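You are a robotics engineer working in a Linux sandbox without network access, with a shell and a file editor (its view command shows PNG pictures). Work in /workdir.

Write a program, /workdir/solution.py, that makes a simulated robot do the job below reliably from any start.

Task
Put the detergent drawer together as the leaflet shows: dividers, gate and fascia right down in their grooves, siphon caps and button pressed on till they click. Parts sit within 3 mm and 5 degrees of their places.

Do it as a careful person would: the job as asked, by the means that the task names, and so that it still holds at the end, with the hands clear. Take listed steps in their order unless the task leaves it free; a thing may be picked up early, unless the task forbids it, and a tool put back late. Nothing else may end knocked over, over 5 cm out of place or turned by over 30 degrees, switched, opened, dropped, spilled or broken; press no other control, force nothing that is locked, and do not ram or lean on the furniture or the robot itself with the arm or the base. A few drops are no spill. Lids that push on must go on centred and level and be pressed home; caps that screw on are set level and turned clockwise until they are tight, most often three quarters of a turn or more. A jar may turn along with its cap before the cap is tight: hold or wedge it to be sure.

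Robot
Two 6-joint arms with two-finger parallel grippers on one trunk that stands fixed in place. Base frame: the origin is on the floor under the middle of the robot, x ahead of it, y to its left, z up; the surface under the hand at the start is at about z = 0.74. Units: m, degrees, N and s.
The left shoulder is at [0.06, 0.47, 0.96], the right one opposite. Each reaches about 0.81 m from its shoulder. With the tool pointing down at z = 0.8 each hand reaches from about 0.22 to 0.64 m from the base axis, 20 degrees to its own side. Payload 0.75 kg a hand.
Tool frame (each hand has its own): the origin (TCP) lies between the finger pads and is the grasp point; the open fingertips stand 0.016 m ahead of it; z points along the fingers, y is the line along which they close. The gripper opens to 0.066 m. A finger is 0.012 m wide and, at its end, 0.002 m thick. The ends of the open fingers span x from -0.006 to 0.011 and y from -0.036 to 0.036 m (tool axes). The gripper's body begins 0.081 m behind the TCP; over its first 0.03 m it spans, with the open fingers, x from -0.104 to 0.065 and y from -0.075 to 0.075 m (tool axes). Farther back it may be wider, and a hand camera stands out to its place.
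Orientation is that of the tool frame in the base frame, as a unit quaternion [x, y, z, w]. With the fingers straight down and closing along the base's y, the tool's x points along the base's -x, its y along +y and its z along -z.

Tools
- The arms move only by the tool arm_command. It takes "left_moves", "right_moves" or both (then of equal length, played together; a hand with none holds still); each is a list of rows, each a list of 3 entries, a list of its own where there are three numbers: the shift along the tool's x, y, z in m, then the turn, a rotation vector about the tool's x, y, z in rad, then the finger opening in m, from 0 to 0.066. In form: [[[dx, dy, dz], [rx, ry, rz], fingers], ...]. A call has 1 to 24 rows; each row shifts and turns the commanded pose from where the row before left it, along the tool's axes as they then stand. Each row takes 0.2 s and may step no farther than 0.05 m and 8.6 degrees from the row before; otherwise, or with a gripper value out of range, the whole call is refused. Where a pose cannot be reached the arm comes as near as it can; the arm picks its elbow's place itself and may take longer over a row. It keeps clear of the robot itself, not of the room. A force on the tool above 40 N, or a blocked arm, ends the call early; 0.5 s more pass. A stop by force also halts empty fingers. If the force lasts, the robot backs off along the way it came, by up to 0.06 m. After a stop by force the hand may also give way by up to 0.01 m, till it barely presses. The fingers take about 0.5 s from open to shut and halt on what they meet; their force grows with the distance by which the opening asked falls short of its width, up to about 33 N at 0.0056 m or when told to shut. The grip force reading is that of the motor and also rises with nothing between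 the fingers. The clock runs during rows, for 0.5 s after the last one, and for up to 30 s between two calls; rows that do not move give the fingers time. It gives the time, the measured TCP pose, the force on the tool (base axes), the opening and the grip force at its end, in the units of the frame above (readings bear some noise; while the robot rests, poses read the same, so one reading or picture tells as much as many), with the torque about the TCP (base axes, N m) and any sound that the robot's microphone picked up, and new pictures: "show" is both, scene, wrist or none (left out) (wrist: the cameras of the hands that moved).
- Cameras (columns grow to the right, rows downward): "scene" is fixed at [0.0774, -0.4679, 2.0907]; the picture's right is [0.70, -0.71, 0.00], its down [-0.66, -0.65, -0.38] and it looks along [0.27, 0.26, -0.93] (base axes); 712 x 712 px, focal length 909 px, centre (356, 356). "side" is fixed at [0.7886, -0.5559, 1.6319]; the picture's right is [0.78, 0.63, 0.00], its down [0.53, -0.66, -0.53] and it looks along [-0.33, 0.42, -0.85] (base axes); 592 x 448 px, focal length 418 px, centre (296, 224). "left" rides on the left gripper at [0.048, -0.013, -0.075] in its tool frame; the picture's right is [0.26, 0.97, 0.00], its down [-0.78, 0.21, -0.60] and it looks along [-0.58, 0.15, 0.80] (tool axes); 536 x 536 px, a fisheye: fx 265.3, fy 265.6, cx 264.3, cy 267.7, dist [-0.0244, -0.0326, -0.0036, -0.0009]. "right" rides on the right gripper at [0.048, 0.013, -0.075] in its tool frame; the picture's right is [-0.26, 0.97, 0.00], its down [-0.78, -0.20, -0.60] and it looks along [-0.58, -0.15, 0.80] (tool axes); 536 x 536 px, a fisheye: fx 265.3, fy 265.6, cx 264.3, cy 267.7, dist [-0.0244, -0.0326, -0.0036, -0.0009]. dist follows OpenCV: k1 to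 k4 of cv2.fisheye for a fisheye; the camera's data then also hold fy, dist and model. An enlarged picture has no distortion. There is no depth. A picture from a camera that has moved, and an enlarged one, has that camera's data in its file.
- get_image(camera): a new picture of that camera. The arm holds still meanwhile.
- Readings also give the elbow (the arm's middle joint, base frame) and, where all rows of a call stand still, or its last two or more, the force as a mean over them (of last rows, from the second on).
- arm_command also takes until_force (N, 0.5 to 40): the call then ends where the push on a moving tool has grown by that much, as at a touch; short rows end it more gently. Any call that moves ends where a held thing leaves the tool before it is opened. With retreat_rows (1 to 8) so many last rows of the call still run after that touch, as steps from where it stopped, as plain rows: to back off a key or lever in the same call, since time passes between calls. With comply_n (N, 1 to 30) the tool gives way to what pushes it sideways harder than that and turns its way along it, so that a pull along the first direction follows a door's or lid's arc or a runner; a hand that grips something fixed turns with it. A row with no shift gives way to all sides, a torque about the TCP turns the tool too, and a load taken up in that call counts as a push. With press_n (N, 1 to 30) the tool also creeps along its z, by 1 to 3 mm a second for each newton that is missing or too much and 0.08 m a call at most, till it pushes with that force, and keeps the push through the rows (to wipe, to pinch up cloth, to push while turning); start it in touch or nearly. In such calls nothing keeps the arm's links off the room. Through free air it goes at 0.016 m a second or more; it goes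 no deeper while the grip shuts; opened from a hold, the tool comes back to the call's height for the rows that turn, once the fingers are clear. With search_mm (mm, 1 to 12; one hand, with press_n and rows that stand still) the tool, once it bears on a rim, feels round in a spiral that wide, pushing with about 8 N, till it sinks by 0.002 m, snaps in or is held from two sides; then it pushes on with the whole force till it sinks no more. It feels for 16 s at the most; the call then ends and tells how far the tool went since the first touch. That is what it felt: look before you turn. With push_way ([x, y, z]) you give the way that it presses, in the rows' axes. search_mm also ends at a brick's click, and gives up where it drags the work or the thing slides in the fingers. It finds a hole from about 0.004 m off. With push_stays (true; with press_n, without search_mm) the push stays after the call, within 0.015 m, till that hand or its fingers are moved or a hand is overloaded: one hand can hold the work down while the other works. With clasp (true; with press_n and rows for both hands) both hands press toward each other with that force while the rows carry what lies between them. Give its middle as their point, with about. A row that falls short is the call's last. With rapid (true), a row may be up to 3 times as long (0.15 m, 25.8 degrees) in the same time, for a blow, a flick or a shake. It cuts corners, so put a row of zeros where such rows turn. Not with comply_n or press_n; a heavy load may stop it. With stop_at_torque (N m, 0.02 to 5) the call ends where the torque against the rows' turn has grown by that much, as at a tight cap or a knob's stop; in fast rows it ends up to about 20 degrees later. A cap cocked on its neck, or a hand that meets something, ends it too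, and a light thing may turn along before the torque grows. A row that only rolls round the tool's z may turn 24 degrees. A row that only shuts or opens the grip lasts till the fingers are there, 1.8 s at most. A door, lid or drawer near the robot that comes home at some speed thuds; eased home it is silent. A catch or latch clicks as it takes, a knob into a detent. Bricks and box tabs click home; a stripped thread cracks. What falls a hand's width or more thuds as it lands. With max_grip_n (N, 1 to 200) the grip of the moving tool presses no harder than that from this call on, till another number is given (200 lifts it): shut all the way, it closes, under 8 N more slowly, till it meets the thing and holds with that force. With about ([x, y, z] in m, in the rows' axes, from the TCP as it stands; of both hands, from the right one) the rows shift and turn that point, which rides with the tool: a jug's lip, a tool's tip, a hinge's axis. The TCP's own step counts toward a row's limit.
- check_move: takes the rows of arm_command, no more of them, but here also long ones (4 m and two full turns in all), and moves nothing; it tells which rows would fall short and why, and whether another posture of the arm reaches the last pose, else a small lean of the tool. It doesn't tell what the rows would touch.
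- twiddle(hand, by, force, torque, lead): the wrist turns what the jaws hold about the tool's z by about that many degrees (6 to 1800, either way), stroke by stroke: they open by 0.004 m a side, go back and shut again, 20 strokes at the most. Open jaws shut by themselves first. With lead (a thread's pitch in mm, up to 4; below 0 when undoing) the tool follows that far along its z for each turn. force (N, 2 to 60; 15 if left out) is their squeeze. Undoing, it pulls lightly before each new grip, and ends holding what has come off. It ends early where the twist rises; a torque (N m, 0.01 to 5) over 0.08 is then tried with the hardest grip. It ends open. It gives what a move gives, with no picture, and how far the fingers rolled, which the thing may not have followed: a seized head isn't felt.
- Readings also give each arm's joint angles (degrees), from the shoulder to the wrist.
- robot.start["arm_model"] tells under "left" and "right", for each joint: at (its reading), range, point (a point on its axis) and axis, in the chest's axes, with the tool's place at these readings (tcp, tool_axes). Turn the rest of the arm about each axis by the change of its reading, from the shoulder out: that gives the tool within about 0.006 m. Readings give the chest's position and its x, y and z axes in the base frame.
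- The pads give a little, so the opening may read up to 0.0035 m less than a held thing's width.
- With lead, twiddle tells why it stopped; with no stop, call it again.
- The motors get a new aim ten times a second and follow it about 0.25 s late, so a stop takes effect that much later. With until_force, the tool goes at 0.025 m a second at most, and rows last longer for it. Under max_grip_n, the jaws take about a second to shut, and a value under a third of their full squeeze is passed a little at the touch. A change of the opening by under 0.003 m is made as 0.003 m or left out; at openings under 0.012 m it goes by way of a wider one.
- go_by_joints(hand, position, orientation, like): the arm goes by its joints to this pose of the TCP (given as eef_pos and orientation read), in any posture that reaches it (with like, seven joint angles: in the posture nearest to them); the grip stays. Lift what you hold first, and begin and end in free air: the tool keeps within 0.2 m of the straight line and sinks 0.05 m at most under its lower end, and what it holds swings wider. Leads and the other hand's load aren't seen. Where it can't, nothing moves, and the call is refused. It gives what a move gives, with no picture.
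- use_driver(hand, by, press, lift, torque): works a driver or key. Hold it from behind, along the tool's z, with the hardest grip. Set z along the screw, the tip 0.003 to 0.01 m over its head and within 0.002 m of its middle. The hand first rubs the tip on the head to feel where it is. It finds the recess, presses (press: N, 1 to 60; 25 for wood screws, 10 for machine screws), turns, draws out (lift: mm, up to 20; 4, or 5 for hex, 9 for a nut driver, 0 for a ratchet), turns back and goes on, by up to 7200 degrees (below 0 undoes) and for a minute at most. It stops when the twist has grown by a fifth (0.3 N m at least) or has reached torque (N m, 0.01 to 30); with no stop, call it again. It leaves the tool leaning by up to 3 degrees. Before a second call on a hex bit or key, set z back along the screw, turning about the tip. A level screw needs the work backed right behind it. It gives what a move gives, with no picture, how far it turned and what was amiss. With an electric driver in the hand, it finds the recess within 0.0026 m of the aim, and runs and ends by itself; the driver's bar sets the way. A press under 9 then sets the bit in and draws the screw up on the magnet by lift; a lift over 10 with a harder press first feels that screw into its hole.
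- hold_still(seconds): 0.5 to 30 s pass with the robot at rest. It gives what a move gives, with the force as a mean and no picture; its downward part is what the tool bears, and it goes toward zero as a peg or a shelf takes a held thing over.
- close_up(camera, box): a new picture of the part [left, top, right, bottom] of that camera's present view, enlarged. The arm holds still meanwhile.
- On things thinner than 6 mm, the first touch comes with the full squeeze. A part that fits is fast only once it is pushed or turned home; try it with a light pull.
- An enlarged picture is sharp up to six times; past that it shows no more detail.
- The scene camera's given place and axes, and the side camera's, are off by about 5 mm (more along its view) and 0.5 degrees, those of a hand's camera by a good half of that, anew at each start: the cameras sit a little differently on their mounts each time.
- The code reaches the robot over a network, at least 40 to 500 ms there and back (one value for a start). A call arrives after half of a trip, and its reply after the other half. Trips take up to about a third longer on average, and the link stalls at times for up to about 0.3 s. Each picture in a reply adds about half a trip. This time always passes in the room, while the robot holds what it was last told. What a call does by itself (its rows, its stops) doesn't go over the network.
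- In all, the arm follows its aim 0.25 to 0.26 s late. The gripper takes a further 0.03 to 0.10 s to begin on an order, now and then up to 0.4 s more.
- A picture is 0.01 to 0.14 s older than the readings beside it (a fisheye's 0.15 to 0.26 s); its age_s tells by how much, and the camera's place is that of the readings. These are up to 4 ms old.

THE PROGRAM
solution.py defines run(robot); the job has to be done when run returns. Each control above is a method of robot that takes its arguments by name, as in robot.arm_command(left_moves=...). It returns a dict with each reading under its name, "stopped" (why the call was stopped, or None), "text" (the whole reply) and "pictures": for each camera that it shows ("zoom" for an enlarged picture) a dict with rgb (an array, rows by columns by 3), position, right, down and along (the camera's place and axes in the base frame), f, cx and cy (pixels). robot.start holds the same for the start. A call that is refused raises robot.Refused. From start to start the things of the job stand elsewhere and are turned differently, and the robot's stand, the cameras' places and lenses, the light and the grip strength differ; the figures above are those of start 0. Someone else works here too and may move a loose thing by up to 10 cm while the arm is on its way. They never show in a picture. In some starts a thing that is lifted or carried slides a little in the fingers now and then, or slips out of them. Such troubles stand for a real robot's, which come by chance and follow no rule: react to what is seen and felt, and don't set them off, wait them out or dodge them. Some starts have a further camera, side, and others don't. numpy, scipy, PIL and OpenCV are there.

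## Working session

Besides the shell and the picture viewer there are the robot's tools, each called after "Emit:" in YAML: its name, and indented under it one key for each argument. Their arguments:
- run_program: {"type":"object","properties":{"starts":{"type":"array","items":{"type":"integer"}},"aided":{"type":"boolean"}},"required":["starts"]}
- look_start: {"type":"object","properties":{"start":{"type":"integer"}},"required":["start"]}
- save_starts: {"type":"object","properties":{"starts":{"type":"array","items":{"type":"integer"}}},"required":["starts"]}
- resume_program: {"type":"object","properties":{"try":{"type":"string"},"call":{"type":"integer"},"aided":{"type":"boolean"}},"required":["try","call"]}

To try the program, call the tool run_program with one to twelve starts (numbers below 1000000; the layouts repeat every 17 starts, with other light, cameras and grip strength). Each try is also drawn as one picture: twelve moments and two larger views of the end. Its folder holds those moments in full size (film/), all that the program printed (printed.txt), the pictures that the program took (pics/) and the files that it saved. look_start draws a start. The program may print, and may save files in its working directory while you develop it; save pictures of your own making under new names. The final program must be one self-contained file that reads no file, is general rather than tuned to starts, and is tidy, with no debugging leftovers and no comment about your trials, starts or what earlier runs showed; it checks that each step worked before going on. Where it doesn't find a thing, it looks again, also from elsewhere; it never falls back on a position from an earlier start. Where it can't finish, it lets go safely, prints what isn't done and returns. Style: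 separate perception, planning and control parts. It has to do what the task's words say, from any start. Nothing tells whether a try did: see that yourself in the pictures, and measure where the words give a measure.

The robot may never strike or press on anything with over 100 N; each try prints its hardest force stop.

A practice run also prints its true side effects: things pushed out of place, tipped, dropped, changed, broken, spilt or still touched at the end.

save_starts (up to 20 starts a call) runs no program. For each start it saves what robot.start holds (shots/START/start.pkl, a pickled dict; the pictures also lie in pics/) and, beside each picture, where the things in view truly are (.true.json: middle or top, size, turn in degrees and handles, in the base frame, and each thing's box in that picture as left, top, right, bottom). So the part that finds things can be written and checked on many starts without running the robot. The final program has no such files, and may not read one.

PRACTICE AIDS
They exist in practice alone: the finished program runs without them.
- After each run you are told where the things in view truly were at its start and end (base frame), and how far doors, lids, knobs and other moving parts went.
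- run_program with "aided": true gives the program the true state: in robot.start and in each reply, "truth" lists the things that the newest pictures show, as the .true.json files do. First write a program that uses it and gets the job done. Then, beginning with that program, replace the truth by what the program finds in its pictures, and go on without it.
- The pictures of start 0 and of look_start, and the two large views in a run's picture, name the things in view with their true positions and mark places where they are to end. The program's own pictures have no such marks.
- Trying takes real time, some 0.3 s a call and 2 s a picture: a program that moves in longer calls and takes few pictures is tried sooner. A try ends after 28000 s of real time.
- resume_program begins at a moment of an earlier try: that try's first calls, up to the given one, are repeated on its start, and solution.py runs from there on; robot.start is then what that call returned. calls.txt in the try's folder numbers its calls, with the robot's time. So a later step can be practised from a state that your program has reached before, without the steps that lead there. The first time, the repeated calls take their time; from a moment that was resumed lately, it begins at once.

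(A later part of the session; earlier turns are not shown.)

View /workdir/view/a.png

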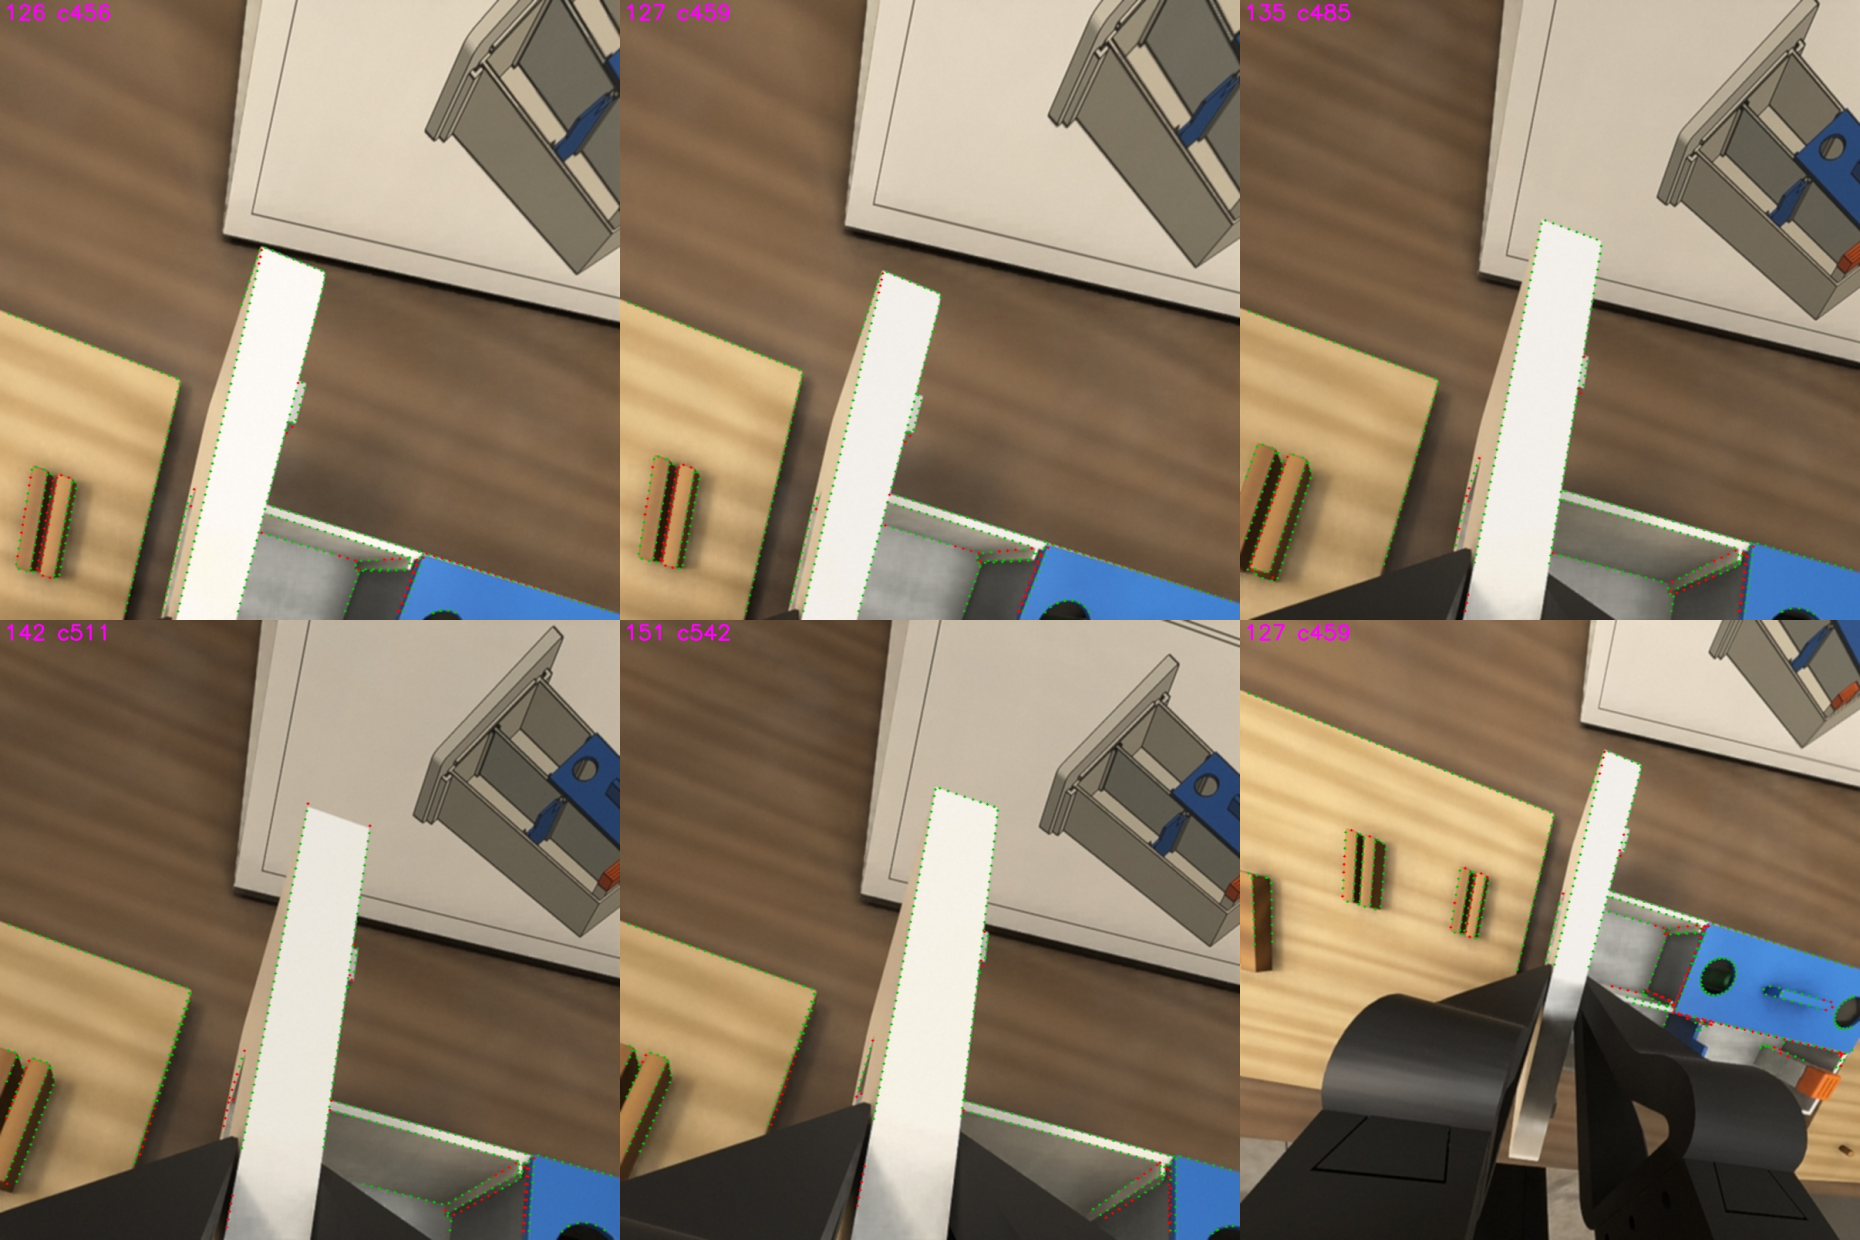

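```bash
cd /workdir && wc -l src/* && ls runs | tail -30
```

```text
    10 src/00_head.py
    50 src/05_dev.py
   135 src/10_geometry.py
    66 src/20_kinematics.py
   174 src/25_shapes.py
   113 src/27_gripper.py
   387 src/30_edges.py
    64 src/35_calibration.py
   107 src/40_cameras.py
   357 src/45_survey.py
   229 src/47_world.py
   237 src/50_planning.py
   315 src/55_stations.py
   136 src/60_arm.py
   426 src/70_job.py
  2806 total
030_start19
030_start8
031_start0
031_start1
031_start14
031_start18
031_start5
031_start6
031_start7
031_start8
032_start0
033_start8
034_start1
034_start14
034_start2
034_start3
034_start4
034_start6
034_start7
034_start9
035_start1
035_start10
035_start11
035_start12
035_start13
035_start14
035_start15
035_start16
035_start4
035_start6
```

```bash
cd /workdir && cat src/70_job.py
```

```text
# ======================================================================================
# Control: the job
# ======================================================================================

CLEARLY_SEEN = 0.28
HEDGES = ((0, 0), (0, 0), (-2.5, 0), (2.5, 0), (0, 1.8), (0, -1.8), (-4.5, 0), (4.5, 0))


class Job:
    def __init__(self, robot):
        self.robot, self.world = robot, World(robot)
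        self.arms = [Arm(robot, "left"), Arm(robot, "right")]
        self.steps, self.upset = leaflet_steps(), False

    # ---- getting about ----

    def go(self, arm, goal):
        """Takes one tool to a pose, with the other one out of the way."""
        for other in self.arms:
            if other is not arm and goal is not arm.rest:
                self.park(other)
        relief, arm.bound_for = Relief(self.world.obstacles()), goal
        goal = shifted(goal, Z * np.clip(relief.rise(goal[None], arm.opening, 4)[0] + 0.006, 0, 0.1))
        arm.trim = np.zeros(6)
        arm.follow(plan_way(arm, goal, relief))

    def park(self, arm):
        if gap(arm.tool(), arm.rest)[0] > 0.04:
            self.go(arm, arm.rest)

    def find_mount(self, arm):
        views, widths = [], []
        for opening in (0.02, 0.045):
            arm.grip(opening)
            views.append(arm.camera.view(apply(arm.tool(), box((-0.02, 0.02), (-0.035, 0.035), (0, 0.02))), arm.width))
            widths.append(arm.width)
        arm.camera.find_mount(views, widths)

    def see(self, arm, points, thing, **options):
        """Looks, and makes sure that a thing is there."""
        self.world.look(arm, points, **options)
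        if thing.score < CLEARLY_SEEN and "sought" not in options:
            self.world.look(arm, points, sought=thing, **options)
        if thing.score < CLEARLY_SEEN:
            raise Trouble("the %s is not where it was" % thing.name)

    # ---- taking and letting go ----

    def inspect(self, plan):
        """Has a close look at what is to be taken."""
        arm, thing = plan.arm, plan.thing
        arm.grip(WIDEST)
        self.go(arm, shifted(thing.pose() @ plan.grip, 0.07 * Z))
        self.see(arm, cube(apply(thing.pose(), plan.grip[:3, 3]), 0.07), thing, sought=thing, doubted=True)
        if thing.name == "cap" and thing.lies():
            self.see_ends(arm, thing)
        thing.square_up()

    def see_ends(self, arm, cap):
        """Looks at a lying cap from beyond either end till it is clear which one is open."""
        for tool in plan_end_views(arm, cap):
            if cap.certainty < 0.7:
                self.go(arm, tool)
                self.world.look(arm, cube(cap.middle(), 0.06), cap.corners(), sought=cap)

    def take(self, plan):
        """Shuts the fingers on a thing."""
        arm, thing, world = plan.arm, plan.thing, self.world
        note("take", thing.name, arm.side, round(plan.quality, 2), "lean", lean(thing.pose() @ plan.grip).round(), plan.grip[:3, 3] / MM, plan.width, plan.room)  #DEV

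        def grip(height=0.0):
            return shifted(thing.pose() @ plan.grip, height * Z)

        def look(**options):
            before = grip()
            self.see(arm, cube(apply(grip(), FINGERTIP), 0.035), thing, **options)
            if (np.array(gap(before, grip())) > (0.02, 15)).any():
                raise Trouble("the %s has moved" % thing.name)

        if (np.array(gap(arm.tool(), grip(0.07))) > (0.015, 5)).any():
            self.go(arm, grip(0.07))
        arm.grip(plan.width + plan.room)
        arm.line(grip(0.028))
        look(sought=thing, doubted=thing.score < 0.45)
        clear = max(thing.corners()[:, 2].max() - apply(grip(), FINGERTIP)[2], 0.004) + 0.004
        arm.aim(grip(min(clear, 0.018)), -Z, FINGERTIP, 0.8)
        look()
        if not self.lower_fingers(arm, grip()):
            raise Trouble("the fingers do not get to the %s" % thing.name)
        arm.grip(0)
        note("gripped", difference(arm.tool() @ pose(FINGERTIP), grip() @ pose(FINGERTIP))[:3] / MM, arm.width)  #DEV
        if not arm.has(plan.width):
            arm.grip(plan.width + plan.room)
            raise Trouble("the fingers missed the %s" % thing.name)
        thing.grip, thing.may_seat, arm.holds, arm.held_width = plan.grip, plan.seats, thing, plan.width
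        thing.attach(arm.frame, thing.between_pads(inverse(arm.tool()) @ thing.pose()))

    @staticmethod
    def lower_fingers(arm, goal):
        """Brings the open fingers down to a pose, or onto the floor just above it; tells whether they got there."""
        trim, height, short = arm.trim, 0.0, 0.0
        for tries in range(8):
            miss = arm.aim(shifted(goal, height * Z), -Z, FINGERTIP, 0.6)
            if np.abs(miss @ goal[:3, :3]).max() < (1.1 + tries / 6) * MM:
                break
            if short > 0.0015 and -miss[2] > 0.75 * short:
                arm.trim, height, short = trim, height - miss[2], 0.0
                note("floor", height / MM)  #DEV
                if height > 0.0045:
                    return False
            else:
                short = -miss[2]
        return norm(miss) < 0.004

    def pick_up(self, plan):
        arm, thing = plan.arm, plan.thing
        self.take(plan)
        arm.line(shifted(arm.tool(), 0.04 * Z), 0.04)
        self.world.look(arm, cube(thing.middle(), 0.06), thing.corners(), sought=thing, aloft=True)
        if not arm.has(plan.width):
            raise Trouble("the %s slipped from the fingers" % thing.name)

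    def let_go(self, arm, parent=None):
        """Opens the fingers and lifts them off; what they held is then fixed to the parent frame."""
        thing = arm.holds
        T = thing.pose() if parent is None else inverse(parent.world()) @ thing.pose()
        thing.attach(parent, T)
        thing.grip, arm.holds = None, None
        arm.grip(arm.held_width + ROOM_TO_LEAVE)
        arm.line(shifted(arm.tool(), 0.035 * Z))

    # ---- the three kinds of move ----

    def slide(self, plan):
        """Slides the drawer along the table."""
        arm, drawer = plan.arm, plan.thing
        note("slide to", plan.goal[:2, 3], heading(plan.goal[:3, 0]), len(plan.way))  #DEV
        self.take(plan)
        start = drawer.pose()
        tools = [shifted(T, 0.0015 * Z) @ inverse(drawer.frame.T) for T in [start] + plan.way[1:]]
        arm.follow([arm.calibration.joints_for(between(a, b, share)) for a, b in zip(tools, tools[1:]) for share in (1 / 3, 2 / 3, 1)])
        self.let_go(arm)
        drawer.frame.T = flat_pose(*drawer.pose()[:2, 3], TABLE, heading(drawer.pose()[:3, 0]))
        arm.grip(WIDEST)
        self.see(arm, drawer.corners(), drawer, sought=drawer)
        note("slid to", drawer.pose()[:2, 3], heading(drawer.pose()[:3, 0]))  #DEV

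    def set_down(self, plan):
        """Puts the held part on the table, to take it anew."""
        arm, thing, world = plan.arm, plan.thing, self.world
        note("set down at", plan.goal[:3, 3], plan.goal[2, :3])  #DEV

        def tool(height):
            return shifted(plan.goal, height * Z) @ inverse(thing.frame.T)

        self.go(arm, tool(0.03))
        world.look(arm, cube(thing.middle() - 0.03 * Z, 0.1), thing.corners(), sought=thing, aloft=True)
        arm.aim(tool(0.006), -Z, FINGERTIP, 0.9)
        arm.aim(tool(-0.001), -Z, FINGERTIP, 0.0, back=0.009)
        self.let_go(arm)
        thing.frame.T = come_to_rest(thing.kind, turned(thing.pose(), level(thing.pose()), thing.middle()), world.boards)
        arm.grip(WIDEST)
        self.see(arm, cube(thing.middle(), 0.1), thing, sought=thing, doubted=True)
        thing.square_up()

    def insert(self, step, plan):
        """Starts the held part in its guide, slides it down as far as the fingers have room, and lets go."""
        arm, thing, drawer = plan.arm, plan.thing, self.world.drawer
        entry = Entry(step, plan, drawer)

        def look(**options):
            self.see(arm, entry.region(), drawer, detail=entry.detail(), **options)
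            note("rel", (entry.feet_from(entry.goal) - step.entry * Z).ravel() / MM, round(entry.off_line(), 1))  #DEV
            if not arm.has(arm.held_width):
                raise Trouble("the %s slipped from the fingers" % thing.name)

        step.goal = entry.goal
        self.go(arm, entry.tool_aloft())
        checkpoint(self, "hover", plan=plan)  #DEV
        for hedge in HEDGES:
            look(sought=drawer, aloft=True)
            entry.hedge(*hedge)
            self.line_up(arm, entry, look)
            if self.enter(arm, entry, look) and self.descend(arm, entry, look):
                break
            arm.line(shifted(arm.tool(), (max(entry.depth(), 0) + 0.02) * Z), 0.03)
            arm.line(entry.tool_aloft())
        else:
            step.failures += 1
            thing.may_seat = step.failures % 2 == 1 and thing.name != "cap"
            raise Trouble("the %s does not enter its guide" % step.name)
        self.let_go(arm, drawer.frame)
        thing.frame.T, thing.seated, step.thing = step.goal, True, thing
        checkpoint(self, "released", plan=plan)  #DEV

    @staticmethod
    def line_up(arm, entry, look):
        """Comes at the guide anew till the part stands just before it, and in line with it."""
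        pivot = apply(entry.thing.frame.T, entry.feet.mean(0))
        arm.aim(entry.tool_before(0.009), entry.way(), pivot, 0.9)
        look()
        for tries in range(14):
            arm.aim(entry.tool_before(0.003 / -entry.approach.way[2]), entry.way(), pivot, 0.45)
            if entry.off_line() < 1 + tries / 14:
                look()
                if entry.off_line() < 1.15 + tries / 14:
                    return

    @staticmethod
    def enter(arm, entry, look):
        """Goes on into the mouth of the guide; tells whether the part is in it."""
        arm.advance(entry.way() * (entry.feet_from(entry.mouth)[0, 2] + entry.approach.depth) / -entry.approach.way[2])
        look(sought=entry.drawer)
        for least in (-0.001, 0.0025, 0.0035):
            if entry.depth() < 0.0015 and entry.depths().max() > least:
                arm.advance(-0.003 * Z)
                look()
        return entry.depth() > 0.0015 and entry.in_guide()

    def descend(self, arm, entry, look):
        """Slides the part down as far as the fingers have room; tells whether it may be let go."""
        step, around = entry.step, Relief(self.world.obstacles())
        rise = max(around.rise(entry.tool_for(entry.goal)[None], arm.held_width + room, 2)[0] for room in (0, ROOM_TO_LEAVE))
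        rise = np.clip(rise, step.rests_at + 0.0005, step.release)
        note("down", rise)  #DEV
        if step.clicks:
            arm.advance(Z * min(rise + entry.depth() - step.entry, 0))
            look()  #DEV
            return True
        arm.line(entry.tool_for(shifted(entry.goal, rise * Z)), 0.02)
        look(sought=entry.drawer)
        return entry.depth() > min(0.012, 0.3 * step.entry) and entry.in_guide()

    # ---- making sure ----

    def off_seat(self, arm, thing, seat):
        """Looks at a part in the drawer; tells how far it is from its seat: sideways and at its highest corner."""
        drawer, thing.frame.T = self.world.drawer, seat
        self.see(arm, cube(thing.middle(), 0.06), drawer, sought=drawer, checked=thing)
        moves = apply(thing.frame.T, thing.kind.corners) - apply(seat, thing.kind.corners)
        note("off seat", thing.name, round(thing.score, 2), moves.mean(0) / MM, moves[:, 2].max() / MM)  #DEV
        return norm(moves.mean(0)[:2]), moves[:, 2].max()

    def press(self, step):
        """Pushes a part down onto its seat with the shut fingertips."""
        world, thing = self.world, step.thing

        def top():
            return apply(thing.pose(), thing.kind.top)

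        def over(height):
            return shifted(tool, top() + height * Z - apply(tool, FINGERTIP))

        arm, tool = plan_press(self.arms, thing, Relief(world.obstacles()))
        self.go(arm, over(0.035))
        arm.grip(0)
        self.off_seat(arm, thing, step.goal)
        arm.aim(over(0.012), -Z, FINGERTIP, 0.8)
        self.see(arm, cube(top(), 0.05), world.drawer)
        for tries in range(6):
            arm.aim(over(0.004), -Z, FINGERTIP, 0.6)
            if norm((apply(arm.tool(), FINGERTIP) - top())[:2]) < (1.3 + tries / 3) * MM:
                break
        arm.sounds = ""
        before = apply(arm.tool(), FINGERTIP)  #DEV
        for force in (9, 16, 23, 30) if step.clicks else (6,):
            arm.press(force, 2)
            note("pressed", force, lean(tool).round(), (apply(arm.tool(), FINGERTIP) - before) / MM, arm.force())  #DEV
            step.clicked |= "snap" in arm.sounds or "click" in arm.sounds
            if step.clicked:
                break
        arm.advance(0.05 * Z, 0.05)
        arm.anchor()
        arm.line(over(0.035))
        return arm

    def secure(self, arm, step):
        """Checks the part that was put in, and presses it home if it needs that.

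        Seen from above, a plate's height is known only roughly; in doubt it is pressed.
        """
        arm = arm or self.press(step)
        for limit in (0.002, *[max(0.002, 0.16 * step.entry)] * 2):
            aside, above = self.off_seat(arm, step.thing, step.goal)
            if step.clicked or not step.clicks and step.thing.score > 0.2 and aside < 0.002 and above < limit:
                step.thing.frame.T, step.done = step.goal, True
                return
            arm = self.press(step)
        raise Trouble("the %s is not right down" % step.name)

    def look_in_seat(self, step):
        """A part that was lost over its guide may have dropped into it."""
        world, thing = self.world, Thing(step.name, step.goal)
        thing.attach(world.drawer.frame, step.goal)
        thing.seated = True
        others = [t for t in world.things if t.seated or t.name != step.name or norm(t.middle() - thing.middle()) > 0.03]
        arm, tool = plan_press(self.arms, thing, Relief(world.obstacles()))
        arm.grip(WIDEST)
        self.go(arm, shifted(tool, 0.04 * Z))
        before, world.things = world.things, others + [thing]
        try:
            if self.off_seat(arm, thing, step.goal)[0] < 0.002 and thing.score > 0.35:
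                step.thing = thing
        finally:
            if not step.thing:
                world.things = before
        step.goal = step.thing and step.goal

    # ---- the whole ----

    def do(self, step):
        """Gets a step's part into the drawer, sliding that or setting the part down on the way if need be."""
        done = []
        while len(done) < 10:
            what, plan = plan_next(self.world, self.arms, self.steps, step, done)
            done.append(what)
            if what == "slide":
                self.inspect(plan)
                self.slide(plan)
                continue
            for stage in () if plan.arm.holds else (self.inspect, self.pick_up):
                stage(plan)
                plan = plan_again(self.world, plan, step if what == "seat" else None)
                if not plan:
                    break
            if plan and what == "set down":
                self.set_down(plan)
            elif plan:
                self.insert(step, plan)
                self.secure(plan.arm, step)
                checkpoint(self, "done " + step.name)  #DEV
                return
        raise Trouble("the %s does not get to its place" % step.name)

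    def make_sure_of(self, name):
        """Sees to it that a loose part of this name is known; looks again, more closely and from elsewhere."""
        world, parts = self.world, [step.name for step in self.steps]

        def known():
            return any(not thing.seated for thing in world.named(name))

        if not known():
            self.start_afresh(zoom=5)
        for arm, tool in plan_search(world, self.arms) if not known() else ():
            arm.grip(WIDEST)
            self.go(arm, tool)
            world.search_from(arm, parts)
            if known():
                break
        if not known():
            raise Trouble("the %s is nowhere to be seen" % name)

    def prepare(self):
        for arm in self.arms:
            arm.anchor()
            self.find_mount(arm)
            self.park(arm)
        self.world.survey([step.name for step in self.steps])

    def free_hand(self, arm):
        """After a mishap: lifts a hand clear; it keeps a part that it still holds."""
        if not arm.anchored:
            arm.anchor()
        thing = arm.holds
        if thing and (thing.name == "drawer" or not arm.has(arm.held_width)):
            self.let_go(arm)
        elif not thing and arm.width > arm.opening + 0.0007:
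            arm.grip(arm.width + ROOM_TO_LEAVE)
        if apply(arm.tool(), FINGERTIP)[2] < TABLE + 0.12:
            arm.line(shifted(arm.tool(), 0.06 * Z), 0.04)
        self.park(arm)

    def start_afresh(self, zoom=3):
        for arm in sorted(self.arms, key=lambda arm: -gap(arm.tool(), arm.rest)[0]):
            self.free_hand(arm)
        self.world.survey([step.name for step in self.steps], zoom)

    def put_away(self):
        """Sets down whatever part is in a hand."""
        for arm in self.arms:
            if arm.holds:
                plan = plan_putting_away(self.world, arm)
                self.set_down(plan)

    def persist(self, action, tries):
        """Tries an action till it goes through, starting afresh after each mishap; tells whether it did."""
        for attempt in range(tries):
            try:
                if self.upset:
                    self.start_afresh(zoom=3 + attempt // 2 % 2)
                self.upset = False
                action()
                return True
            except Exception as trouble:
                if not isinstance(trouble, Trouble): note(__import__("traceback").format_exc())  #DEV
                note("TROUBLE", trouble)  #DEV
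                print(trouble)
                self.upset = True
                for arm in self.arms:
                    arm.snags += [arm.bound_for] * (arm.bound_for is not arm.rest)
                    arm.bound_for = arm.rest
                checkpoint(self, "trouble")  #DEV
        return False

    def carry_out(self, step):
        if step.goal is not None and not step.thing and not any(arm.holds for arm in self.arms):
            self.look_in_seat(step)
        if step.thing:
            self.secure(None, step)
        else:
            self.make_sure_of(step.name)
            self.do(step)

    def run(self):
        self.persist(self.prepare, 3)
        checkpoint(self, "surveyed")  #DEV
        self.carry_on()

    def carry_on(self):
        for step in self.steps:
            if not step.done and not self.persist(lambda: self.carry_out(step), 5):  #DEV
                break
        self.persist(self.put_away, 3)
        self.persist(self.start_afresh, 2)
        missing = [step.name for step in self.steps if not step.done]
        print("Not done: " + ", ".join(missing) if missing else "The drawer is put together.")
```

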